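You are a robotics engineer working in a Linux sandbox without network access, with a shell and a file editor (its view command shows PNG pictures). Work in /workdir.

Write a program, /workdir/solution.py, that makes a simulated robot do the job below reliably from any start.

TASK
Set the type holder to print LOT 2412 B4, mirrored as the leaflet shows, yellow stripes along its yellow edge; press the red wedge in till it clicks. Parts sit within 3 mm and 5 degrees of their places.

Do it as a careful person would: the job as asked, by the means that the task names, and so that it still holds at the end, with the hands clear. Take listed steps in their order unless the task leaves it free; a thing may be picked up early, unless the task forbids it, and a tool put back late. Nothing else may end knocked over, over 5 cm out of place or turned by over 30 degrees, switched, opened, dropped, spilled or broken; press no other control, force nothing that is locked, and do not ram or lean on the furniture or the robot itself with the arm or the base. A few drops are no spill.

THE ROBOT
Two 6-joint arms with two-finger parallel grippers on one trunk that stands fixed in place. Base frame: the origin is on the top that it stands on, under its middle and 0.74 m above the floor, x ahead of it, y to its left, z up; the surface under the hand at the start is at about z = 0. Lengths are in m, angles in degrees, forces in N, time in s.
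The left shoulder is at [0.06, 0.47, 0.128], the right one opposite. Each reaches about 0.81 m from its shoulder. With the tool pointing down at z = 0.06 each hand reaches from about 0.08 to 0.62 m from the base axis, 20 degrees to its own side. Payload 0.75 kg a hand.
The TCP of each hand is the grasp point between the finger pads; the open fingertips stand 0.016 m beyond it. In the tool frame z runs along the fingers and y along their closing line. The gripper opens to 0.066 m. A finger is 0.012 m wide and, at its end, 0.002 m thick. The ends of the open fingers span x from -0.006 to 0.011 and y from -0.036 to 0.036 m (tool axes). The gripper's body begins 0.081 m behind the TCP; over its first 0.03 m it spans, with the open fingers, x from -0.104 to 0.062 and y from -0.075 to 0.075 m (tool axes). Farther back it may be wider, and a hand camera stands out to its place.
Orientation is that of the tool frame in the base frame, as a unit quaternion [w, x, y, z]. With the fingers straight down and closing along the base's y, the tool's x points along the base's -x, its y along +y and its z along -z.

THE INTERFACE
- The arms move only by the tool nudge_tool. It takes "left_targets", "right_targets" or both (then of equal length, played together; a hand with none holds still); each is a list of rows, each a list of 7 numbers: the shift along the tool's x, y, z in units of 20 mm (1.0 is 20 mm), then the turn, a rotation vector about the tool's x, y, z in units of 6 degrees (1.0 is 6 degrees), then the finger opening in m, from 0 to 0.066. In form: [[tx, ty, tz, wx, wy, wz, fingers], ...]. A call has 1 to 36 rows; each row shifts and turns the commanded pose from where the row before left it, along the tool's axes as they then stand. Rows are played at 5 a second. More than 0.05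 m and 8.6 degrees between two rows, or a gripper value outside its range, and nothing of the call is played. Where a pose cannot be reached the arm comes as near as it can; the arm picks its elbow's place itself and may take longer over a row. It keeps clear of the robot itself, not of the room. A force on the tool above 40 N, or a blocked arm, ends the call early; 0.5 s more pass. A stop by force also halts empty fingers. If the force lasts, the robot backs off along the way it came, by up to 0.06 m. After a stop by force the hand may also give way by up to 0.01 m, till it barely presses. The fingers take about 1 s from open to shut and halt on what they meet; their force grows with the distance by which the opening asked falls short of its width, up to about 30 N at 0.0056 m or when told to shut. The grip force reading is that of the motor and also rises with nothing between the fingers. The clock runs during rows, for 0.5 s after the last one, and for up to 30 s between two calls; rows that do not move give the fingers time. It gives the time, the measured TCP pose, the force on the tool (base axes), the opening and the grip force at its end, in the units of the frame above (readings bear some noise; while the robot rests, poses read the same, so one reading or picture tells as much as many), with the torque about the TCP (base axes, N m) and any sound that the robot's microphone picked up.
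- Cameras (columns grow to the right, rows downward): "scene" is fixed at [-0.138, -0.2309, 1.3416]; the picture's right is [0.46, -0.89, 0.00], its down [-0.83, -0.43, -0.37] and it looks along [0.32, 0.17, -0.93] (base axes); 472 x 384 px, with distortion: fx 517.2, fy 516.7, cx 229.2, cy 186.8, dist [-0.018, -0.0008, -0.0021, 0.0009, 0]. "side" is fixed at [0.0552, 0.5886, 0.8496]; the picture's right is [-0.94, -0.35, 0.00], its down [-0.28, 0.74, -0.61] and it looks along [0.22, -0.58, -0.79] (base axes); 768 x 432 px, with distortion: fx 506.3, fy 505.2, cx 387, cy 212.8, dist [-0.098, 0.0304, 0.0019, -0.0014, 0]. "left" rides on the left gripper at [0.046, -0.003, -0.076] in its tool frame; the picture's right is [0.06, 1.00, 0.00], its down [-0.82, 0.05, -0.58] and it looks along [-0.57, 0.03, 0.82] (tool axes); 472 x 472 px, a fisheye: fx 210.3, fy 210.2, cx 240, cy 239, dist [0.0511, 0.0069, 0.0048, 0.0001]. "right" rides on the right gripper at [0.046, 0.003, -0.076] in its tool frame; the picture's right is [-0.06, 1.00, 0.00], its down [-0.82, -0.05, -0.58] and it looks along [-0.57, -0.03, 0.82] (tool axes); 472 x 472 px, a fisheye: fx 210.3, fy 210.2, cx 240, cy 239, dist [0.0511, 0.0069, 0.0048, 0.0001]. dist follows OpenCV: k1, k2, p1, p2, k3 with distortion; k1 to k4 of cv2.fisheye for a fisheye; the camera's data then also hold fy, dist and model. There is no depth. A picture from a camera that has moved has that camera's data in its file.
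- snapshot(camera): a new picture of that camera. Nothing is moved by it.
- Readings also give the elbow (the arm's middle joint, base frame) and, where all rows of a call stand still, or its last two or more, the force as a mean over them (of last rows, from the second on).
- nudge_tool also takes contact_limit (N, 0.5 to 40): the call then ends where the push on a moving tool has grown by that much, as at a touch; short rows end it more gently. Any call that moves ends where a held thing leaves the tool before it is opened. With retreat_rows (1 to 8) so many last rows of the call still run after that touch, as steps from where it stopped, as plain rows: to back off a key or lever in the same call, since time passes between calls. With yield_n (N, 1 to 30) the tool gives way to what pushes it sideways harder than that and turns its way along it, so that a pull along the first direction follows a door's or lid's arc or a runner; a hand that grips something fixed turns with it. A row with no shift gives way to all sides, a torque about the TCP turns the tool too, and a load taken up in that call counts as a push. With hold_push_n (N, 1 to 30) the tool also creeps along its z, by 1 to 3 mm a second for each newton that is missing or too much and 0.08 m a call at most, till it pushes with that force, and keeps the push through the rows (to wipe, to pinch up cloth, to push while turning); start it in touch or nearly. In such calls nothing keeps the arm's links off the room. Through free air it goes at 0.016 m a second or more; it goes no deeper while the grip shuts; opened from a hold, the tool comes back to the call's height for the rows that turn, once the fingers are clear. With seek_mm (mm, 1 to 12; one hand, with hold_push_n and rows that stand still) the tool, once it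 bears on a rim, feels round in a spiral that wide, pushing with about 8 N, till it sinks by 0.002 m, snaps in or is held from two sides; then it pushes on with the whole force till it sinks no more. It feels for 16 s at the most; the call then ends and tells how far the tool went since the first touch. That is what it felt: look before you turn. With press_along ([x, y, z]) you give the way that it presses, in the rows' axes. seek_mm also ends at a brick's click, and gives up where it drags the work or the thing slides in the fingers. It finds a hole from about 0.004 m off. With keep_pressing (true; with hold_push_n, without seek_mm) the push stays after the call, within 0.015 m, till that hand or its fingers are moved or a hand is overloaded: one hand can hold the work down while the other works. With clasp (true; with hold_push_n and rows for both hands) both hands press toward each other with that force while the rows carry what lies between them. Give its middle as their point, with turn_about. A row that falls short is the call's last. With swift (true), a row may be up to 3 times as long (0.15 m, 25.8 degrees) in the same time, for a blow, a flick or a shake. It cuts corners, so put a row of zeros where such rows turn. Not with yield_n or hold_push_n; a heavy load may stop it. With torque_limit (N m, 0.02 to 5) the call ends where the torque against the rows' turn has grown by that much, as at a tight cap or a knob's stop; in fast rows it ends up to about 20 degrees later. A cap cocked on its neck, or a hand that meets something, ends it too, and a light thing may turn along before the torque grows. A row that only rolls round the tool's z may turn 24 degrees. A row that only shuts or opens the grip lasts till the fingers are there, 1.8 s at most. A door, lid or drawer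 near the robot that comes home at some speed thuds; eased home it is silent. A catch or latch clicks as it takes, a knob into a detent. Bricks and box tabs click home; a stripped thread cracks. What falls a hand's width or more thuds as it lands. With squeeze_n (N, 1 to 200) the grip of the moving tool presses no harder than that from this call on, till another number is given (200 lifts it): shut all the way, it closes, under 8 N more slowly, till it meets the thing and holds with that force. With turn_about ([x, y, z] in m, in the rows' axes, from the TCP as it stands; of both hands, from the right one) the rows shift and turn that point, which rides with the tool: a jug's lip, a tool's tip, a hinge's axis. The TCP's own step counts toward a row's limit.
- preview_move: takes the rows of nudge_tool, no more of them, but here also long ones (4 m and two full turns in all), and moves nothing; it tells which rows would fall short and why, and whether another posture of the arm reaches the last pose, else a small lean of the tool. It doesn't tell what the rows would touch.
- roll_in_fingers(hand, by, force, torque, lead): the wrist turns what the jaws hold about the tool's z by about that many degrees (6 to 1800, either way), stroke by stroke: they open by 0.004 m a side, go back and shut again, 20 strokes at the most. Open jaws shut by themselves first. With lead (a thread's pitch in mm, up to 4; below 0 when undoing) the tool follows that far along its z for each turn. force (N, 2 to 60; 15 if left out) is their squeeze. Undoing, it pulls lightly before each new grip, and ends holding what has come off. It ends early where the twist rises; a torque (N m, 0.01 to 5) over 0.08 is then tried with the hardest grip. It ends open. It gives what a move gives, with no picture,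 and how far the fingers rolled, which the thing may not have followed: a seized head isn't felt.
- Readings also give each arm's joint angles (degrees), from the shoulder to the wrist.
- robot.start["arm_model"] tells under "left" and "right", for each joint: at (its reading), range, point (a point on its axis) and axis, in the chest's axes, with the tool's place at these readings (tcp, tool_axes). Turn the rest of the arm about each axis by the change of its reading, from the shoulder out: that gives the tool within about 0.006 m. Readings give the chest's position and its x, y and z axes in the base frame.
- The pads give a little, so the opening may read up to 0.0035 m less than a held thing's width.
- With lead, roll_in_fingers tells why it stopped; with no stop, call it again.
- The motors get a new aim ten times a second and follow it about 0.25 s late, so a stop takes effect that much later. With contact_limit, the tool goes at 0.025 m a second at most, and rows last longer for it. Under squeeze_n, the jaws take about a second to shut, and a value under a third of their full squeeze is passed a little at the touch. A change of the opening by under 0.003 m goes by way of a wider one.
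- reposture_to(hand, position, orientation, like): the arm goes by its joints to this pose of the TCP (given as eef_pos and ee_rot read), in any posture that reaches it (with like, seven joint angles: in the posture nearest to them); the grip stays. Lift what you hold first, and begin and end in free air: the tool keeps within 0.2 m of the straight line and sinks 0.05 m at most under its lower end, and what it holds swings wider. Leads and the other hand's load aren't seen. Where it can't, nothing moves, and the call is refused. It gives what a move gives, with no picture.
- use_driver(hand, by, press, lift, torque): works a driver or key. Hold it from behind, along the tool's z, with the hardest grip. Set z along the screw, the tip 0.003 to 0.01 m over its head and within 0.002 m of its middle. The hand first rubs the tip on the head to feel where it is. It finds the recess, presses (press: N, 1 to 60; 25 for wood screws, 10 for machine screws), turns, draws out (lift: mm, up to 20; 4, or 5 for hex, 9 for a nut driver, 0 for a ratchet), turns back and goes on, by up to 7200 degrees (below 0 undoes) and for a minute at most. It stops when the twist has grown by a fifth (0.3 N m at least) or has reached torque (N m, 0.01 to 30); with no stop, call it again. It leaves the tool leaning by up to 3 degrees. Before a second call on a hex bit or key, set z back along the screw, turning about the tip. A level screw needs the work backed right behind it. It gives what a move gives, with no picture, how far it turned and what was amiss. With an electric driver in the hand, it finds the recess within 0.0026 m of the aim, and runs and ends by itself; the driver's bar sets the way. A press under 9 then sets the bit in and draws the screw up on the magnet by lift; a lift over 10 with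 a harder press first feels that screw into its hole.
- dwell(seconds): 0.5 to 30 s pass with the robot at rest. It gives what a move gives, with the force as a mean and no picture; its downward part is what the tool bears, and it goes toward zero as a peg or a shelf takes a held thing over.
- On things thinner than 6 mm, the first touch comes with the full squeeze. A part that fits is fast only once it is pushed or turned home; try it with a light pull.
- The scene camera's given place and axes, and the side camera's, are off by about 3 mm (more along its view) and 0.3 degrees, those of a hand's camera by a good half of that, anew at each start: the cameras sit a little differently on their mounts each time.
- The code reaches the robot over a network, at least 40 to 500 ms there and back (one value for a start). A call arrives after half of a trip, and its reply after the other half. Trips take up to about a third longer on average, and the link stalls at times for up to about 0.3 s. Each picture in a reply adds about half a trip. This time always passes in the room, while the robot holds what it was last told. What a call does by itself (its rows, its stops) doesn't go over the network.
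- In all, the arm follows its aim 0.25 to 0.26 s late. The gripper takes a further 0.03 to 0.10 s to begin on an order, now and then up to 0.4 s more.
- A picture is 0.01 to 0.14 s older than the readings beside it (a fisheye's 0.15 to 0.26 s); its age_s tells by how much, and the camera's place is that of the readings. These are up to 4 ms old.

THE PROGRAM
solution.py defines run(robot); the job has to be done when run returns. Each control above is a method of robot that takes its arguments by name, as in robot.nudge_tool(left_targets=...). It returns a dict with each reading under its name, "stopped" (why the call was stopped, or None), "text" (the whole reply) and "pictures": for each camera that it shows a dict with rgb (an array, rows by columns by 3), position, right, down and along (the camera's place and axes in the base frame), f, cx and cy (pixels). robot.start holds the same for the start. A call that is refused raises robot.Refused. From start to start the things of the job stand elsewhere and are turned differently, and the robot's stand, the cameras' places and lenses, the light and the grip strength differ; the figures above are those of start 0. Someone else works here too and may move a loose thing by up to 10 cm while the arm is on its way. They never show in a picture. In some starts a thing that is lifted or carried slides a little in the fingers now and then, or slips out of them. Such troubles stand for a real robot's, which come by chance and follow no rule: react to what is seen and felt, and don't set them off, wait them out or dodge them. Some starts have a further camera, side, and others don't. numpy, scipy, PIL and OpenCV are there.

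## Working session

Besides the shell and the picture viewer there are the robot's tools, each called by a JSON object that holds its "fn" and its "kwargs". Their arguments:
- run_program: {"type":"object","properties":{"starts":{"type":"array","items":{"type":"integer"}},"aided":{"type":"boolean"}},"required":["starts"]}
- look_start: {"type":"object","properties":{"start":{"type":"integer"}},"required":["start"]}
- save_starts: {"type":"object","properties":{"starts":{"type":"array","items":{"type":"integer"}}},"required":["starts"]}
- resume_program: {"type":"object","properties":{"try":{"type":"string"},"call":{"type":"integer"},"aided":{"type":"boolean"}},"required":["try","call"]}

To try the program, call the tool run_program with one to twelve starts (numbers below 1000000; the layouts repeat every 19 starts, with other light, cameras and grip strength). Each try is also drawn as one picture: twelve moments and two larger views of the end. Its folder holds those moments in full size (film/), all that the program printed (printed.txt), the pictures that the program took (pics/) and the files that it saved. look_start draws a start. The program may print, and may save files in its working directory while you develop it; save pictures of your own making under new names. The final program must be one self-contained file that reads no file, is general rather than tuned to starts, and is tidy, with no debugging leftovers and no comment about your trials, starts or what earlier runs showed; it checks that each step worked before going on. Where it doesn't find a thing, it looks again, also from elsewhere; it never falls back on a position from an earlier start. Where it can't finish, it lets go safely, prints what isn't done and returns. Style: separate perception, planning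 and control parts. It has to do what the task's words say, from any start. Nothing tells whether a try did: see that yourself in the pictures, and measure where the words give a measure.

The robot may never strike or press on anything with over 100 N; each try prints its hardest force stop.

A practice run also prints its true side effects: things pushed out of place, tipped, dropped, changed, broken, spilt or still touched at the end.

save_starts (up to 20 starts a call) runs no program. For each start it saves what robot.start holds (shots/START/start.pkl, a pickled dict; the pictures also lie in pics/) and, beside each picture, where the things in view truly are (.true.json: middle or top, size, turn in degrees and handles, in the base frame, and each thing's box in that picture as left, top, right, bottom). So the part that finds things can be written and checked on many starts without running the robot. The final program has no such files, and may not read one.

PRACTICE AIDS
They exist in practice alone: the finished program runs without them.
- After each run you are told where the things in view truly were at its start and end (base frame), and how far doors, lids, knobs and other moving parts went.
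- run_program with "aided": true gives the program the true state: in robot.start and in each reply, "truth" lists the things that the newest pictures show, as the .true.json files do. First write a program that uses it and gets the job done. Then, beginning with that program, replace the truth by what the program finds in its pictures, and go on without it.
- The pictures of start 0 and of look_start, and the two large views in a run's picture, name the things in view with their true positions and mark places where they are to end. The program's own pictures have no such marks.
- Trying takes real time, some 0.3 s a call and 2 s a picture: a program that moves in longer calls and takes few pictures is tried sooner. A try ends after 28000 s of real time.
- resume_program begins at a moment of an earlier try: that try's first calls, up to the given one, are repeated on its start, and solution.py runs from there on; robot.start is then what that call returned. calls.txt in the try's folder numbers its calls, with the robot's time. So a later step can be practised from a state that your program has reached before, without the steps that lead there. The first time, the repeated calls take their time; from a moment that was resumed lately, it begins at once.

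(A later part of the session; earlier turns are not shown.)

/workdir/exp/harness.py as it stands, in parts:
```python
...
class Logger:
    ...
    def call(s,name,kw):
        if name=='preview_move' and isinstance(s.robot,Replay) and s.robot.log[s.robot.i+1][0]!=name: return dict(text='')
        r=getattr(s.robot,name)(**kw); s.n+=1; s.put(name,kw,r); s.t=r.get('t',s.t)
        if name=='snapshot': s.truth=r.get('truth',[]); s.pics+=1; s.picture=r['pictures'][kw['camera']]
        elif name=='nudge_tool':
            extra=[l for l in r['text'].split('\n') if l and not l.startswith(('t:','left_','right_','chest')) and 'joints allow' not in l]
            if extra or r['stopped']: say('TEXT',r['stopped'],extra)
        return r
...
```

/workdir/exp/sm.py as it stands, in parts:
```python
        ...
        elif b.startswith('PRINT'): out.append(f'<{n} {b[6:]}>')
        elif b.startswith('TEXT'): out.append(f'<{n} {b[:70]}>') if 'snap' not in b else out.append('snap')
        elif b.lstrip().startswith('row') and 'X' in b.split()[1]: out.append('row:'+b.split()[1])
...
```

```bash
cd /workdir; python3 exp/sm.py 022; ls runs/022_start95 | head -30
```

```text
022_start100 survey 22['T'] (0) 46:LR0 (6) 74:OL0 (7) 103:None:sideL34>put <112 Trying again: the grip does not have the piece's width> (4) 119:None:sideL34>put (4) 138:TL0 (7) 165:spaceL0 (6) 190:2R12 (6) 217:4R12 (6) 242:1L0 (6) 269:2R24 (6) 297:spaceL0 (6) 325:BL0 (7) 362:4R0>put (4) 383:4L0 (7) 451:wedgeR0>put (4) 473:wedgeL0 snap <506 Done: the row is set and the wedge has clicked.> <506 end real 1379s cpu 151s pics 115> Fmax 15 [[-0.9, -0.2, 0.4], [-0.8, 0.2, 1.6], [-1.3, 0.1, 0.9]] 

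022_start101 survey 22[] (0) 64:LR24>put <65 TEXT None ["right hand out of reach, approached as far as the arm can:> <65 Trying again: the right arm did not get there (out of reach)> (0) 84:LR24>put SLIDE#25[0.1 0.5 3.4]1/2 (4) 103:LR0 (8) 134:OR0 (6) 161:TL12 (6) 190:spaceL12 (6) 218:2R0 (6) 247:4R0 (6) 324:1L0>put (4) 347:1R0 (6) 373:2R24 (6) 399:spaceL0 (6) 426:BL0 (6) 453:4R0 (7) 485:wedgeR0 snap <514 Done: the row is set and the wedge has clicked.> <514 end real 1193s cpu 143s pics 105> Fmax 17 [[-0.1, 0.6, 1.3], [-0.6, 0.2, 1.4], [-1.4, -0.3, 1.2]] 

022_start102 survey 23['2'] (0) 48:LR0 (6) 74:OL12 (6) 100:TL12 (6) 125:spaceR0 (6) 153:2R34>put (5) 174:2R0 (7) 215:4R12>put (4) 234:4L0 (6) 263:1L0 (7) 290:None:sideR34>put (3) 298:None:sideR34>put (3) 306:None:sideR34>put (3) 314:None:sideR34>put (2) 322:None:downR34>put (2) 330:None:sideR34>put (2) 337:None:sideR34>put (2) 346:None:sideR34>put (1) 351:None:sideR34>put (3) 360:None:sideR34>put (2) 368:None:sideR34>put (4) 386:2R0 (6) 411:spaceL0 (6) 437:BL0 (6) 462:4R24 (7) 492:wedgeR12 snap <519 Done: the row is set and the wedge has clicked.> <519 end real 1440s cpu 210s pics 134> Fmax 16 [[-1.2, -0.6, 0.4], [0.4, 1.2, 1.6], [-1.8, -0.4, 0.8]] 

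022_start103 <1 TEXT None ['head pan, tilt: [3.6, 49.2]']> <2 TEXT None ['head pan, tilt: [3.6, 49.2]']> <4 TEXT None ['head pan, tilt: [3.6, 49.2]']> <6 TEXT None ['head pan, tilt: [3.6, 49.2]']> <8 TEXT None ['head pan, tilt: [3.6, 49.2]']> <10 TEXT None ['head pan, tilt: [3.6, 49.2]']> <12 TEXT None ['head pan, tilt: [3.6, 49.2]']> <14 TEXT None ['head pan, tilt: [3.6, 49.2]']> <16 TEXT None ['head pan, tilt: [3.6, 49.2]']> <18 TEXT None ['head pan, tilt: [3.6, 49.2]']> <20 TEXT None ['head pan, tilt: [3.6, 49.2]']> <22 TEXT None ['head pan, tilt: [3.6, 49.2]']> <24 TEXT None ['head pan, tilt: [3.6, 49.2]']> <26 TEXT None ['head pan, tilt: [3.6, 49.2]']> <27 TEXT None ['head pan, tilt: [3.6, 49.2]']> <29 TEXT None ['head pan, tilt: [3.6, 49.2]']> <31 TEXT None ['head pan, tilt: [3.6, 49.2]']> <33 TEXT None ['head pan, tilt: [3.6, 49.2]']> <35 TEXT None ['head pan, tilt: [3.6, 49.2]']> <37 TEXT None ['head pan, tilt: [3.6, 49.2]']> survey 18[] (0) 38:LR0 <39 TEXT None ['head pan, tilt: [3.6, 49.2]']> <40 TEXT None ['head pan, tilt: [3.6, 49.2]']> <42 TEXT None ['head pan, tilt: [3.6, 49.2]']> <43 TEXT None ['head pan, tilt: [3.6, 49.2]']> <44 TEXT None ['head pan, tilt: [3.6, 49.2]']> <46 TEXT None ['head pan, tilt: [3.6, 49.2]']> <47 TEXT None ['head pan, tilt: [3.6, 49.2]']> <48 TEXT None ['head pan, tilt: [3.6, 49.2]']> <50 TEXT None ['head pan, tilt: [3.6, 49.2]']> <51 TEXT None ['head pan, tilt: [3.6, 49.2]']> <52 TEXT None ['head pan, tilt: [3.6, 49.2]']> <54 TEXT None ['head pan, tilt: [3.6, 49.2]']> <55 TEXT None ['head pan, tilt: [3.6, 49.2]']> <56 TEXT None ['head pan, tilt: [3.6, 49.2]']> <57 TEXT None ['head pan, tilt: [3.6, 49.2]']> <58 TEXT None ['head pan, tilt: [3.6, 49.2]']> <60 TEXT None ['head pan, tilt: [3.6, 49.2]']> <61 TEXT None ['head pan, tilt: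 [3.6, 49.2]']> <62 TEXT None ['head pan, tilt: [3.6, 49.2]']> <63 TEXT None ['head pan, tilt: [3.6, 49.2]']> (6) 64:OL24 <65 TEXT None ['head pan, tilt: [3.6, 49.2]']> <66 TEXT None ['head pan, tilt: [3.6, 49.2]']> <67 TEXT None ['head pan, tilt: [3.6, 49.2]']> <69 TEXT None ['head pan, tilt: [3.6, 49.2]']> <70 TEXT None ['head pan, tilt: [3.6, 49.2]']> <71 TEXT None ['head pan, tilt: [3.6, 49.2]']> <73 TEXT None ['head pan, tilt: [3.6, 49.2]']> <74 TEXT None ['head pan, tilt: [3.6, 49.2]']> <75 TEXT None ['head pan, tilt: [3.6, 49.2]']> <77 TEXT None ['head pan, tilt: [3.6, 49.2]']> <78 TEXT None ['head pan, tilt: [3.6, 49.2]']> <79 TEXT None ['head pan, tilt: [3.6, 49.2]']> <81 TEXT None ['head pan, tilt: [3.6, 49.2]']> <82 TEXT None ['head pan, tilt: [3.6, 49.2]']> <83 TEXT None ['head pan, tilt: [3.6, 49.2]']> <84 TEXT None ['head pan, tilt: [3.6, 49.2]']> <85 TEXT None ['head pan, tilt: [3.6, 49.2]']> <87 TEXT None ['head pan, tilt: [3.6, 49.2]']> <88 TEXT None ['head pan, tilt: [3.6, 49.2]']> <89 TEXT None ['head pan, tilt: [3.6, 49.2]']> <90 TEXT None ['head pan, tilt: [3.6, 49.2]']> <91 TEXT None ['head pan, tilt: [3.6, 49.2]']> (6) 92:TR24 <93 TEXT None ['head pan, tilt: [3.6, 49.2]']> <94 TEXT None ['head pan, tilt: [3.6, 49.2]']> <95 TEXT None ['head pan, tilt: [3.6, 49.2]']> <96 TEXT None ['head pan, tilt: [3.6, 49.2]']> <98 TEXT None ['head pan, tilt: [3.6, 49.2]']> <99 TEXT None ['head pan, tilt: [3.6, 49.2]']> <100 TEXT None ['head pan, tilt: [3.6, 49.2]']> <102 TEXT None ['head pan, tilt: [3.6, 49.2]']> <103 TEXT None ['head pan, tilt: [3.6, 49.2]']> <104 TEXT None ['head pan, tilt: [3.6, 49.2]']> <106 TEXT None ['head pan, tilt: [3.6, 49.2]']> <107 TEXT None ['head pan, tilt: [3.6, 49.2]']> <108 TEXT None ['head pan, tilt: [3.6, 49.2]']> <110 TEXT None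 ['head pan, tilt: [3.6, 49.2]']> <111 TEXT None ['head pan, tilt: [3.6, 49.2]']> <112 TEXT None ['head pan, tilt: [3.6, 49.2]']> <113 TEXT None ['head pan, tilt: [3.6, 49.2]']> <114 TEXT None ['head pan, tilt: [3.6, 49.2]']> <116 TEXT None ['head pan, tilt: [3.6, 49.2]']> <117 TEXT None ['head pan, tilt: [3.6, 49.2]']> <118 TEXT None ['head pan, tilt: [3.6, 49.2]']> (6) 119:spaceR0 <120 TEXT None ['head pan, tilt: [3.6, 49.2]']> <121 TEXT None ['head pan, tilt: [3.6, 49.2]']> <123 TEXT None ['head pan, tilt: [3.6, 49.2]']> <124 TEXT None ['head pan, tilt: [3.6, 49.2]']> <125 TEXT None ['head pan, tilt: [3.6, 49.2]']> <127 TEXT None ['head pan, tilt: [3.6, 49.2]']> <128 TEXT None ['head pan, tilt: [3.6, 49.2]']> <129 TEXT None ['head pan, tilt: [3.6, 49.2]']> <131 TEXT None ['head pan, tilt: [3.6, 49.2]']> <132 TEXT None ['head pan, tilt: [3.6, 49.2]']> <133 TEXT None ['head pan, tilt: [3.6, 49.2]']> <135 TEXT None ['head pan, tilt: [3.6, 49.2]']> <136 TEXT None ['head pan, tilt: [3.6, 49.2]']> <137 TEXT None ['head pan, tilt: [3.6, 49.2]']> <138 TEXT None ['head pan, tilt: [3.6, 49.2]']> <140 TEXT None ['head pan, tilt: [3.6, 49.2]']> <141 TEXT None ['head pan, tilt: [3.6, 49.2]']> <142 TEXT None ['head pan, tilt: [3.6, 49.2]']> <143 TEXT None ['head pan, tilt: [3.6, 49.2]']> <144 TEXT None ['head pan, tilt: [3.6, 49.2]']> (6) 147:2R0 <148 TEXT None ['head pan, tilt: [3.6, 49.2]']> <149 TEXT None ['head pan, tilt: [3.6, 49.2]']> <152 TEXT None ['head pan, tilt: [3.6, 49.2]']> <153 TEXT None ['head pan, tilt: [3.6, 49.2]']> <154 TEXT None ['head pan, tilt: [3.6, 49.2]']> <157 TEXT None ['head pan, tilt: [3.6, 49.2]']> <158 TEXT None ['head pan, tilt: [3.6, 49.2]']> <159 TEXT None ['head pan, tilt: [3.6, 49.2]']> <161 TEXT None ['head pan, tilt: [3.6, 49.2]']> <162 TEXT None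 ['head pan, tilt: [3.6, 49.2]']> <163 TEXT None ['head pan, tilt: [3.6, 49.2]']> <165 TEXT None ['head pan, tilt: [3.6, 49.2]']> <166 TEXT None ['head pan, tilt: [3.6, 49.2]']> <167 TEXT None ['head pan, tilt: [3.6, 49.2]']> <168 TEXT None ['head pan, tilt: [3.6, 49.2]']> <169 TEXT None ['head pan, tilt: [3.6, 49.2]']> <170 TEXT None ['head pan, tilt: [3.6, 49.2]']> <172 TEXT None ['head pan, tilt: [3.6, 49.2]']> <173 TEXT None ['head pan, tilt: [3.6, 49.2]']> <174 TEXT None ['head pan, tilt: [3.6, 49.2]']> <175 TEXT None ['head pan, tilt: [3.6, 49.2]']> <176 TEXT None ['head pan, tilt: [3.6, 49.2]']> (6) 177:4R0 <178 TEXT None ['head pan, tilt: [3.6, 49.2]']> <179 TEXT None ['head pan, tilt: [3.6, 49.2]']> <181 TEXT None ['head pan, tilt: [3.6, 49.2]']> <182 TEXT None ['head pan, tilt: [3.6, 49.2]']> <183 TEXT None ['head pan, tilt: [3.6, 49.2]']> <185 TEXT None ['head pan, tilt: [3.6, 49.2]']> <186 TEXT None ['head pan, tilt: [3.6, 49.2]']> <187 TEXT None ['head pan, tilt: [3.6, 49.2]']> <189 TEXT None ['head pan, tilt: [3.6, 49.2]']> <190 TEXT None ['head pan, tilt: [3.6, 49.2]']> <191 TEXT None ['head pan, tilt: [3.6, 49.2]']> <193 TEXT None ['head pan, tilt: [3.6, 49.2]']> <194 TEXT None ['head pan, tilt: [3.6, 49.2]']> <195 TEXT None ['head pan, tilt: [3.6, 49.2]']> <196 TEXT None ['head pan, tilt: [3.6, 49.2]']> <197 TEXT None ['head pan, tilt: [3.6, 49.2]']> <199 TEXT None ['head pan, tilt: [3.6, 49.2]']> <200 TEXT None ['head pan, tilt: [3.6, 49.2]']> <201 TEXT None ['head pan, tilt: [3.6, 49.2]']> <202 TEXT None ['head pan, tilt: [3.6, 49.2]']> (6) 208:1L24>put <209 TEXT None ['head pan, tilt: [3.6, 49.2]']> <210 TEXT None ['head pan, tilt: [3.6, 49.2]']> <211 TEXT None ['head pan, tilt: [3.6, 49.2]']> <213 TEXT None ['head pan, tilt: [3.6, 49.2]']> <214 TEXT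 None ['head pan, tilt: [3.6, 49.2]']> <215 TEXT None ['head pan, tilt: [3.6, 49.2]']> <217 TEXT None ['head pan, tilt: [3.6, 49.2]']> <218 TEXT None ['head pan, tilt: [3.6, 49.2]']> <219 TEXT None ['head pan, tilt: [3.6, 49.2]']> <221 TEXT None ['head pan, tilt: [3.6, 49.2]']> <222 TEXT None ['head pan, tilt: [3.6, 49.2]']> <223 TEXT None ['head pan, tilt: [3.6, 49.2]']> <224 TEXT None ['head pan, tilt: [3.6, 49.2]']> <225 TEXT None ['head pan, tilt: [3.6, 49.2]']> (4) 226:1R0 <227 TEXT None ['head pan, tilt: [3.6, 49.2]']> <228 TEXT None ['head pan, tilt: [3.6, 49.2]']> <229 TEXT None ['head pan, tilt: [3.6, 49.2]']> <231 TEXT None ['head pan, tilt: [3.6, 49.2]']> <232 TEXT None ['head pan, tilt: [3.6, 49.2]']> <233 TEXT None ['head pan, tilt: [3.6, 49.2]']> <235 TEXT None ['head pan, tilt: [3.6, 49.2]']> <236 TEXT None ['head pan, tilt: [3.6, 49.2]']> <237 TEXT None ['head pan, tilt: [3.6, 49.2]']> <239 TEXT None ['head pan, tilt: [3.6, 49.2]']> <240 TEXT None ['head pan, tilt: [3.6, 49.2]']> <241 TEXT None ['head pan, tilt: [3.6, 49.2]']> <243 TEXT None ['head pan, tilt: [3.6, 49.2]']> <244 TEXT None ['head pan, tilt: [3.6, 49.2]']> <245 TEXT None ['head pan, tilt: [3.6, 49.2]']> <246 TEXT None ['head pan, tilt: [3.6, 49.2]']> <248 TEXT None ['head pan, tilt: [3.6, 49.2]']> <249 TEXT None ['head pan, tilt: [3.6, 49.2]']> <250 TEXT None ['head pan, tilt: [3.6, 49.2]']> <251 TEXT None ['head pan, tilt: [3.6, 49.2]']> (6) 252:2R0 <253 TEXT None ['head pan, tilt: [3.6, 49.2]']> <254 TEXT None ['head pan, tilt: [3.6, 49.2]']> <256 TEXT None ['head pan, tilt: [3.6, 49.2]']> <257 TEXT None ['head pan, tilt: [3.6, 49.2]']> <258 TEXT None ['head pan, tilt: [3.6, 49.2]']> <260 TEXT None ['head pan, tilt: [3.6, 49.2]']> <261 TEXT None ['head pan, tilt: [3.6, 49.2]']> <262 TEXT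 None ['head pan, tilt: [3.6, 49.2]']> <264 TEXT None ['head pan, tilt: [3.6, 49.2]']> <265 TEXT None ['head pan, tilt: [3.6, 49.2]']> <266 TEXT None ['head pan, tilt: [3.6, 49.2]']> <268 TEXT None ['head pan, tilt: [3.6, 49.2]']> <269 TEXT None ['head pan, tilt: [3.6, 49.2]']> <270 TEXT None ['head pan, tilt: [3.6, 49.2]']> <271 TEXT None ['head pan, tilt: [3.6, 49.2]']> <273 TEXT None ['head pan, tilt: [3.6, 49.2]']> <274 TEXT None ['head pan, tilt: [3.6, 49.2]']> <275 TEXT None ['head pan, tilt: [3.6, 49.2]']> <276 TEXT None ['head pan, tilt: [3.6, 49.2]']> (6) 277:spaceR0 <278 TEXT None ['head pan, tilt: [3.6, 49.2]']> <279 TEXT None ['head pan, tilt: [3.6, 49.2]']> <281 TEXT None ['head pan, tilt: [3.6, 49.2]']> <282 TEXT None ['head pan, tilt: [3.6, 49.2]']> <283 TEXT None ['head pan, tilt: [3.6, 49.2]']> <285 TEXT None ['head pan, tilt: [3.6, 49.2]']> <286 TEXT None ['head pan, tilt: [3.6, 49.2]']> <287 TEXT None ['head pan, tilt: [3.6, 49.2]']> <289 TEXT None ['head pan, tilt: [3.6, 49.2]']> <290 TEXT None ['head pan, tilt: [3.6, 49.2]']> <291 TEXT None ['head pan, tilt: [3.6, 49.2]']> <293 TEXT None ['head pan, tilt: [3.6, 49.2]']> <294 TEXT None ['head pan, tilt: [3.6, 49.2]']> <295 TEXT None ['head pan, tilt: [3.6, 49.2]']> <296 TEXT None ['head pan, tilt: [3.6, 49.2]']> <298 TEXT None ['head pan, tilt: [3.6, 49.2]']> <299 TEXT None ['head pan, tilt: [3.6, 49.2]']> <300 TEXT None ['head pan, tilt: [3.6, 49.2]']> <301 TEXT None ['head pan, tilt: [3.6, 49.2]']> (6) 302:BL0 <303 TEXT None ['head pan, tilt: [3.6, 49.2]']> <304 TEXT None ['head pan, tilt: [3.6, 49.2]']> <305 TEXT None ['head pan, tilt: [3.6, 49.2]']> <307 TEXT None ['head pan, tilt: [3.6, 49.2]']> <308 TEXT None ['head pan, tilt: [3.6, 49.2]']> <309 TEXT None ['head pan, tilt: [3.6, 49.2]']> <311 TEXT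 None ['head pan, tilt: [3.6, 49.2]']> <312 TEXT None ['head pan, tilt: [3.6, 49.2]']> <314 TEXT None ['head pan, tilt: [3.6, 49.2]']> <315 TEXT None ['head pan, tilt: [3.6, 49.2]']> <317 TEXT None ['head pan, tilt: [3.6, 49.2]']> <318 TEXT None ['head pan, tilt: [3.6, 49.2]']> <319 TEXT None ['head pan, tilt: [3.6, 49.2]']> <321 TEXT None ['head pan, tilt: [3.6, 49.2]']> <322 TEXT None ['head pan, tilt: [3.6, 49.2]']> <323 TEXT None ['head pan, tilt: [3.6, 49.2]']> <325 TEXT None ['head pan, tilt: [3.6, 49.2]']> <326 TEXT None ['head pan, tilt: [3.6, 49.2]']> <327 TEXT None ['head pan, tilt: [3.6, 49.2]']> <328 TEXT None ['head pan, tilt: [3.6, 49.2]']> <329 TEXT None ['head pan, tilt: [3.6, 49.2]']> <330 TEXT None ['head pan, tilt: [3.6, 49.2]']> <332 TEXT None ['head pan, tilt: [3.6, 49.2]']> <333 TEXT None ['head pan, tilt: [3.6, 49.2]']> <334 TEXT None ['head pan, tilt: [3.6, 49.2]']> <335 TEXT None ['head pan, tilt: [3.6, 49.2]']> <336 TEXT None ['head pan, tilt: [3.6, 49.2]']> (8) 337:4R12 <338 TEXT None ['head pan, tilt: [3.6, 49.2]']> <339 TEXT None ['head pan, tilt: [3.6, 49.2]']> <340 TEXT None ['head pan, tilt: [3.6, 49.2]']> <342 TEXT None ['head pan, tilt: [3.6, 49.2]']> <343 TEXT None ['head pan, tilt: [3.6, 49.2]']> <344 TEXT None ['head pan, tilt: [3.6, 49.2]']> <346 TEXT None ['head pan, tilt: [3.6, 49.2]']> <347 TEXT None ['head pan, tilt: [3.6, 49.2]']> <348 TEXT None ['head pan, tilt: [3.6, 49.2]']> <350 TEXT None ['head pan, tilt: [3.6, 49.2]']> <351 TEXT None ['head pan, tilt: [3.6, 49.2]']> <352 TEXT None ['head pan, tilt: [3.6, 49.2]']> <354 TEXT None ['head pan, tilt: [3.6, 49.2]']> <355 TEXT None ['head pan, tilt: [3.6, 49.2]']> <356 TEXT None ['head pan, tilt: [3.6, 49.2]']> <357 TEXT None ['head pan, tilt: [3.6, 49.2]']> <359 TEXT None ['head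 pan, tilt: [3.6, 49.2]']> <360 TEXT None ['head pan, tilt: [3.6, 49.2]']> <361 TEXT None ['head pan, tilt: [3.6, 49.2]']> <362 TEXT None ['head pan, tilt: [3.6, 49.2]']> <363 TEXT None ['head pan, tilt: [3.6, 49.2]']> <365 TEXT None ['head pan, tilt: [3.6, 49.2]']> (7) 366:wedgeR0 <367 TEXT None ['head pan, tilt: [3.6, 49.2]']> <368 TEXT None ['head pan, tilt: [3.6, 49.2]']> <370 TEXT None ['head pan, tilt: [3.6, 49.2]']> <371 TEXT None ['head pan, tilt: [3.6, 49.2]']> <372 TEXT None ['head pan, tilt: [3.6, 49.2]']> <374 TEXT None ['head pan, tilt: [3.6, 49.2]']> <375 TEXT None ['head pan, tilt: [3.6, 49.2]']> <376 TEXT None ['head pan, tilt: [3.6, 49.2]']> <378 TEXT None ['head pan, tilt: [3.6, 49.2]']> <379 TEXT None ['head pan, tilt: [3.6, 49.2]']> <380 TEXT None ['head pan, tilt: [3.6, 49.2]']> <381 TEXT None ['head pan, tilt: [3.6, 49.2]']> <383 TEXT None ['head pan, tilt: [3.6, 49.2]']> <384 TEXT None ['head pan, tilt: [3.6, 49.2]']> <385 TEXT None ['head pan, tilt: [3.6, 49.2]']> <386 TEXT None ['head pan, tilt: [3.6, 49.2]']> snap <388 TEXT None ['head pan, tilt: [3.6, 49.2]']> <389 TEXT None ['head pan, tilt: [3.6, 49.2]']> <390 TEXT None ['head pan, tilt: [3.6, 49.2]']> <392 TEXT None ['head pan, tilt: [3.6, 49.2]']> <394 TEXT None ['head pan, tilt: [3.6, 49.2]']> <395 TEXT None ['head pan, tilt: [3.6, 49.2]']> <395 Done: the row is set and the wedge has clicked.> <395 end real 1165s cpu 135s pics 97> Fmax 14 [[-0.5, 0.2, 1.3], [0.7, 1.2, 1.7], [-0.8, 0.4, 1.4]] 

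022_start104 survey 16[] (0) 38:LR0>put (5) 62:LL12 (6) 98:OL24 (6) 130:TL0 (6) 174:spaceL0 (6) 223:2R0 (6) 274:4R0 (6) 309:1L0 (6) 348:2L24>put (4) 373:2L0 (6) 407:spaceL0 (6) 436:BL0 (6) 479:4R12>put (4) 504:4L0 (7) 534:wedgeR0 snap <565 Done: the row is set and the wedge has clicked.> <565 end real 1241s cpu 132s pics 102> Fmax 16 [[-0.6, 0.2, 0.9], [-0.2, 0.5, 0.9], [-1.8, -0.2, 1.5]] 

022_start105 survey 15[] (0) 32:LL12 <46 Trying again: the fingers do not get round the piece> (4) 47:LL12 (9) 81:OL12 (6) 111:TL0 (10) 159:spaceL0 (6) 185:2R0 (6) 212:4R0 (6) 241:1L0 (6) 271:2R24 (7) 303:spaceL24 (8) 340:BL0 (7) 372:4L0 (7) 404:wedgeR0 snap <437 Done: the row is set and the wedge has clicked.> <437 end real 1111s cpu 130s pics 104> Fmax 17 [[-0.7, 0.1, 1.3], [-0.1, 0.6, 1.2], [-1.2, -0.0, 0.8]] 

022_start106 survey 15[] (0) 32:LR12 (2) 38:LR0 (6) 62:OL0 (6) 90:TL0 (6) 118:spaceL0 (6) 143:2L0 (7) 173:4L0 (8) 210:1L0 (6) 236:2R24 (6) 263:spaceL0 (6) 289:BL0 (6) 315:4R24 (7) 345:wedgeR0>put (4) 364:wedgeL0 snap <393 Done: the row is set and the wedge has clicked.> <393 end real 1149s cpu 128s pics 97> Fmax 15 [[-0.5, 0.2, 0.8], [-0.5, 0.1, 0.8], [-1.9, -0.6, 0.2]] 

022_start95 survey 20[] (0) 44:LR24 (1) 47:LR0 (6) 75:OL12 (6) 102:TL12 (6) 127:spaceL12 (6) 156:2R0 (6) 181:4R0 (6) 205:1L0 (6) 232:2L0 (6) 261:spaceL0 (6) 291:BL0 (6) 319:4L24 row:??????+++X (7) 346:wedgeR0 snap <375 Done: the row is set and the wedge has clicked.> <375 end real 1057s cpu 123s pics 94> Fmax 14 [[-0.7, -0.1, 0.6], [0.2, 1.2, 1.5], [-1.3, -0.2, 0.9]] 

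022_start96 Hmiss#4 Hmiss#6 Hmiss#7 Hmiss#8 survey 18[] (0) 38:LR0>put (5) 60:LL0 (6) 84:OL0 (6) 109:TL0 (6) 135:spaceL0 (1) 138:spaceL0 (6) 178:2L0 (6) 205:4R0>put (4) 223:4L0 (6) 249:1L0 (6) 284:2R24>put (4) 308:2L0 (6) 333:spaceL0 (6) 361:BL0 (6) 389:4R12 (7) 420:wedgeR12 snap <453 Done: the row is set and the wedge has clicked.> <453 end real 1214s cpu 156s pics 106> Fmax 15 [[-0.6, 0.2, 1.1], [-0.4, 0.5, 1.3], [-2.0, -0.2, 0.8]] 

022_start97 survey 21[] (0) 45:LR0 (7) 78:OL0>put (1) 88:OL0>put (4) 107:OR0 (6) 152:TR0 (1) 165:TR12 (6) 194:spaceL0>put (4) 214:spaceR0 (7) 244:2R0 (6) 269:4R0 (6) 293:1R12 (6) 321:2R12>put (4) 343:2R0 (6) 379:spaceR24 SLIDE#89[-0.2 0.3 -3.3]1/1 (7) 419:BL24 (6) 459:4R0 (7) 497:wedgeR12 snap <529 Done: the row is set and the wedge has clicked.> <529 end real 1271s cpu 154s pics 112> Fmax 14 [[-0.5, 0.3, 0.9], [-0.9, 0.2, 1.0], [-2.9, -0.3, 1.3]] 

022_start98 survey 19[] (0) 40:LL0 (6) 67:OL0 (1) 70:OL0 (6) 96:TL24 (7) 123:spaceL0 (6) 150:2R12>put (4) 174:2L0 (6) 200:4R24 (7) 230:1L12 (6) 258:2R12 (8) 292:spaceR12 (7) 348:BL0>put (4) 370:BR0 (6) 398:4R0 (7) 428:wedgeR0 snap <458 Done: the row is set and the wedge has clicked.> <458 end real 1302s cpu 133s pics 106> Fmax 15 [[-0.8, 0.1, 1.2], [-0.2, 0.4, 1.2], [-2.0, -0.2, 1.1]] 

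022_start99 survey 16[] (0) 34:LR0 (6) 58:OL0>put (4) 79:OR0 (6) 105:TL0 (6) 130:spaceL0 (6) 154:2R0 <168 Trying again: the fingers do not get round the piece> (4) 169:2R0 (7) 201:4R0 (7) 233:1L0 (6) 260:2L0 (6) 284:spaceL0 (6) 309:BL0 (6) 333:4R12 (7) 363:wedgeR12 snap <395 Done: the row is set and the wedge has clicked.> <395 end real 1141s cpu 130s pics 99> Fmax 12 [[-0.3, 0.6, 1.3], [0.5, 0.8, 1.3], [-1.3, -0.4, 1.1]] 

calls.txt
ck101.pkl
ck126.pkl
ck155.pkl
ck180.pkl
ck204.pkl
ck231.pkl
ck258.pkl
ck290.pkl
ck318.pkl
ck343.pkl
ck42.pkl
ck47.pkl
ck72.pkl
film
film.png
log.pkl
pics
printed.txt
sol.py
solution.py
trace.txt
```

```bash
cd /workdir; cat exp/tr.py exp/lk.py exp/pp.py exp/rel.py; cat runs/022_start95/printed.txt | cut -c1-300 | head; head -5 runs/022_start95/calls.txt | cut -c1-200
```

```text
# tr.py RUN first last [pattern to drop]: trace lines between two call numbers
import sys,re
for l in open(f'/workdir/runs/{sys.argv[1]}/trace.txt'):
    m=re.match(r'\[(\d+) (\d+)s\] (.*)',l.rstrip())
    if m and int(sys.argv[2])<=int(m.group(1))<=int(sys.argv[3]) and not (len(sys.argv)>4 and re.search(sys.argv[4],l)):
        print(m.group(1),re.sub(r'\s+',' ',m.group(3)).replace('err(tool)','e').replace('glide ','')[:200])
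# lk.py RUN:look ... : raw snapshots side by side (no replay needed)
import sys,pickle,cv2,numpy as np
sys.path.insert(0,'/workdir/exp')
def readlog(path):
    with open(path,'rb') as f:
        while True:
            try: yield pickle.load(f)
            except Exception: return
T=[];cache={}
for a in sys.argv[1:]:
    r,i=a.split(':')
    if r not in cache: cache={r:[e[2]['pictures'][e[1]['camera']]['rgb'] for e in readlog(f'/workdir/runs/{r}/log.pkl') if e[0]=='snapshot']}
    k=1.25 if len(sys.argv)>5 else 1.6
    im=cv2.resize(cache[r][int(i)-1][0:400,:,::-1],None,fx=k,fy=k,interpolation=cv2.INTER_CUBIC); cv2.putText(im,a,(3,20),0,.6,(0,255,0),2); T.append(im)
n=3 if len(T)>4 else 2
while len(T)%n: T.append(T[0]*0)
cv2.imwrite('/workdir/v/a.png',np.vstack([np.hstack(T[i:i+n]) for i in range(0,len(T),n)]))
# pp.py RUN first last [step]: pictures of a run's pics folder (by snapshot ordinal) side by side
import sys,glob,cv2,numpy as np,os
run=sys.argv[1]; fs=sorted((f for f in glob.glob(f'/workdir/runs/{run}/pics/*.png') if not os.path.basename(f).startswith('000')),key=lambda f:int(os.path.basename(f).split('_')[0]))
calls=[l.split() for l in open(f'/workdir/runs/{run}/calls.txt') if 'snapshot' in l]
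T=[]
for c in sys.argv[2:]:
    i=[k for k,x in enumerate(calls) if int(x[0])>=int(c)][0]
    im=cv2.imread(fs[i])[0:380,20:460].copy(); cv2.putText(im,f'{calls[i][0]} {calls[i][1]}s',(3,20),0,.6,(0,255,0),2); T.append(im)
n=4 if len(T)>6 else 3
while len(T)%n: T.append(T[0]*0)
cv2.imwrite('/workdir/v/a.png',np.vstack([np.hstack(T[i:i+n]) for i in range(0,len(T),n)]))
# rel.py RUNPREFIX: true height of the held piece over its rest vs Fz, in the calls before each release
import sys,glob,pickle; sys.path.insert(0,'/workdir/exp')
import numpy as np, collections
import harness as H
def it(path):
    with open(path,'rb') as f:
        while True:
            try: yield pickle.load(f)
            except Exception: return
tab=collections.defaultdict(list); rel=[]
for pat in sys.argv[1:]:
  for run in sorted(glob.glob(f'/workdir/runs/{pat}*')):
    prev=None
    for i,e in enumerate(it(run+'/log.pkl')):
        if e[0]!='nudge_tool': continue
        hand=list(e[1])[0].split('_')[0]; r=e[2]; op=list(e[1].values())[0][-1][6]
        p=np.array(r[hand+'_eef_pos']); F=np.array(r[hand+'_ft_force'])
        ts=[t for t in r.get('truth',[]) if H.label(t) and np.linalg.norm(np.array(t['centre'])-p)<.05]
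        cur=None
        if op==0 and ts and .02<r[hand+'_width']<.03:
            t=min(ts,key=lambda t:np.linalg.norm((np.array(t['centre'])-p)[:2]))
            hs=[h for h in r['truth'] if 'holder' in h['name']]
            if hs:
                q=H.S.apply(H.S.inverse(H.tpose(hs[0])),t['centre'])*1e3
                ts=[(H.S.apply(H.S.inverse(H.tpose(hs[0])),t['centre'])*1e3,t) for t in r['truth'] if H.label(t)]
                ts=[(q,t) for q,t in ts if abs(q[1])<5 and abs(q[0])<95 and q[2]<45]
                if ts and abs(q[1])<5:
                    q,t=min(ts,key=lambda a:a[0][0])
                    if H.label(t)!='wedge' and p[2]<.06:
                        h=round(t['foot_top_z'][0]*1e3-14); cur=(h,F,H.label(t),run[-2:],i); tab[h].append(F[2])
        if op>0 and prev: rel.append(prev)
        prev=cur
for h in sorted(tab):
    if h<9: print(h,len(tab[h]),np.percentile(tab[h],[0,10,50,90,100]).round(1))
print('release heights',sorted(collections.Counter(r[0] for r in rel).items()))
print('spaces',[(r[0],round(float(np.hypot(*r[1][:2]))),round(float(r[1][2]))) for r in rel if r[2]=='space'])
print('lateral',np.percentile([np.hypot(*r[1][:2]) for r in rel],[10,50,90,100]))
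[375] Done: the row is set and the wedge has clicked.
[375] end real 1057s cpu 123s pics 94
1 8.4 s nudge_tool
2 11.0 s nudge_tool
3 11.0 s snapshot
4 14.5 s nudge_tool
5 14.6 s snapshot
```

```bash
cd /workdir; sed -i "s/'left_','right_','chest'/'left_','right_','chest','head'/" exp/harness.py; sed -i "s/elif b.startswith('TEXT'): out/elif b.startswith('TEXT') and 'head pan' not in b: out/" exp/sm.py; grep -l "head pan" runs/*/trace.txt; python3 exp/tr.py 022_start102 286 392 'glide'
```

```text
runs/022_start103/trace.txt
286 == advance 7 [0.0 0.0 0.0 0.0 0.0 0.0 0.0] real 813s cpu 102s
287 look#75 check_ l [293 -14 79] d=0.4/0.15 3,4 H[292.6 -19.2 0.0 -93.2]
287  row +++?+++ [0.0 0.0 0.5 0.0 0.0 0.0 0.0]
290 look#76 view r [342 -271 80] d=0.5/0.17 3,None:side,5
290 pick None:side [393.3 -272.5 -2.1 -5.3] right lean 34 swing 0 open 42 cost 7.3 -> [420.0 -172.8 9.5 90.0] tilt 68
293 look#77 as_pla r [397 -273 43] d=0.8/0.20
293 forget None:side [393.3 -272.5 -2.1 -5.3]
293 == advance 7 [0.0 0.0 0.5 0.0 0.0 0.0 0.0] real 845s cpu 109s
296 look#78 search r [438 -258 161] d=0.6/0.16 None:side H[292.7 -19.3 0.0 -93.0]
298 look#79 view r [337 -247 80] d=0.5/0.17 3,wedge,5,None:side
298 pick None:side [392.0 -271.4 -0.7 -5.1] right lean 34 swing 0 open 42 cost 6.6 -> [423.6 -213.7 9.5 60.0] tilt 68
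301 look#80 as_pla r [396 -272 46] d=0.7/0.19
301 forget None:side [392.0 -271.4 -0.7 -5.1]
301 == advance 7 [0.0 0.0 0.5 0.0 0.0 0.0 0.0] real 883s cpu 117s
304 look#81 search r [376 -243 163] d=0.5/0.15 3,5,None:side H[292.9 -19.5 0.0 -92.9]
306 look#82 view r [348 -296 84] d=0.5/0.16 3,5,None:side
306 pick None:side [392.7 -272.7 -0.7 -5.2] right lean 34 swing 0 open 42 cost 6.6 -> [423.6 -193.7 9.5 60.0] tilt 68
309 look#83 as_pla r [396 -272 46] d=0.7/0.18
309 forget None:side [392.7 -272.7 -0.7 -5.2]
309 == advance 7 [0.0 0.0 0.5 0.0 0.0 0.0 0.0] real 917s cpu 124s
312 look#84 search r [422 -321 161] d=0.6/0.19 5,None:side
314 look#85 view r [438 -298 84] d=0.7/0.17 5,None:side
314 pick None:side [394.0 -273.3 1.6 -4.8] right lean 34 swing 0 open 42 cost 5.5 -> [423.6 -193.7 9.5 60.0] tilt 68
317 look#86 as_pla r [396 -273 47] d=0.7/0.18
317 forget None:side [394.0 -273.3 1.6 -4.8]
317 == advance 7 [0.0 0.0 0.5 0.0 0.0 0.0 0.0] real 953s cpu 130s
320 look#87 search r [293 -314 126] d=0.6/0.16 5,None:down H[292.9 -19.8 0.0 -93.0]
322 pick None:down [391.9 -280.3 2.6 174.4] right lean 34 swing 0 open 42 cost 5.0 -> [144.7 -248.2 7.2 -60.0] tilt 68
325 look#88 as_pla r [387 -281 50] d=0.5/0.16 wedge
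325 forget None:down [392.0 -280.3 2.6 174.4]
325 == advance 7 [0.0 0.0 0.5 0.0 0.0 0.0 0.0] real 979s cpu 136s
328 look#89 search r [317 -271 156] d=0.5/0.14 5,None:side H[292.9 -19.8 0.0 -93.1]
330 pick None:side [391.6 -272.9 1.6 -5.6] right lean 34 swing 0 open 42 cost 5.5 -> [147.2 -240.0 9.5 0.0] tilt 68
333 look#90 as_pla r [396 -274 47] d=0.6/0.17
333 forget None:side [391.6 -272.9 1.6 -5.6]
333 == advance 7 [0.0 0.0 0.5 0.0 0.0 0.0 0.0] real 1003s cpu 141s
337 look#91 search r [375 -321 163] d=0.5/0.17 3,5,None:side
337 pick None:side [393.5 -272.1 2.2 -5.1] right lean 34 swing 0 open 42 cost 5.2 -> [423.6 -213.7 9.5 60.0] tilt 68
341 look#92 as_pla r [396 -273 48] d=0.6/0.17
341 forget None:side [393.5 -272.1 2.2 -5.1]
341 == advance 7 [0.0 0.0 0.5 0.0 0.0 0.0 0.0] real 1040s cpu 146s
344 look#93 search r [339 -359 136] d=0.6/0.18 5,None:side
346 pick None:side [391.0 -275.4 2.9 174.3] right lean 34 swing 0 open 42 cost 5.3 -> [147.2 -240.0 9.5 0.0] tilt 68
349 look#94 as_pla r [386 -276 48] d=0.5/0.15 wedge,None:side
349 == advance 7 [0.0 0.0 0.5 0.0 0.0 0.0 0.0] real 1068s cpu 152s
351 pick None:side [392.5 -272.1 -1.1 -5.3] right lean 34 swing 0 open 42 cost 6.8 -> [147.2 -240.0 9.5 0.0] tilt 68
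355 look#95 as_pla r [395 -273 42] d=0.6/0.17
355 forget None:side [392.5 -272.1 -1.1 -5.3]
355 == advance 7 [0.0 0.0 0.5 0.0 0.0 0.0 0.0] real 1083s cpu 155s
358 look#96 search r [353 -281 162] d=0.5/0.15 wedge,5 H[292.9 -19.5 0.0 -92.9]
360 look#97 search r [522 -240 157] d=0.6/0.15 None:side H[293.1 -19.6 0.0 -93.2]
360 pick None:side [395.2 -272.5 2.4 -6.5] right lean 34 swing 0 open 42 cost 5.1 -> [420.0 -172.8 9.5 90.0] tilt 68
363 look#98 as_pla r [399 -274 49] d=0.6/0.16 wedge H[293.9 -19.9 0.0 -92.6]
363 forget None:side [395.4 -272.4 2.4 -6.5]
363 == advance 7 [0.0 0.0 0.5 0.0 0.0 0.0 0.0] real 1118s cpu 164s
366 look#99 search r [373 -339 157] d=0.5/0.16 None:side
368 pick None:side [390.3 -276.1 2.9 -5.4] right lean 34 swing 0 open 42 cost 3.1 -> [146.6 -236.2 10.0 30.0] tilt 79
371 look#100 as_pla r [399 -277 45] d=0.6/0.16 3,5,None:side
375 look#101 as_pla r [403 -273 17] d=0.6/0.16 None:side
376  fingers 0 -> 26.9
376 forget None:side [392.8 -272.2 0.2 -5.0]
379 look#102 put_do r [138 -245 88] d=0.6/0.17 5 load seat[-0.2 0.2 20.0] p34
384  fingers 37 -> 36.8
386 look#103 put_do r [133 -242 88] d=0.6/0.17 3,5,2
386 == advance 7 [0.0 0.0 0.5 0.0 0.0 0.0 0.0] real 1167s cpu 170s
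386 pick 2 [139.0 -240.0 0.8 -149.0] right lean 0 swing 0 open 42 cost 0.0 -> slot
389 look#104 as_pla r [142 -240 52] d=0.5/0.14 3,2 H[292.9 -19.4 0.0 -93.2]
```

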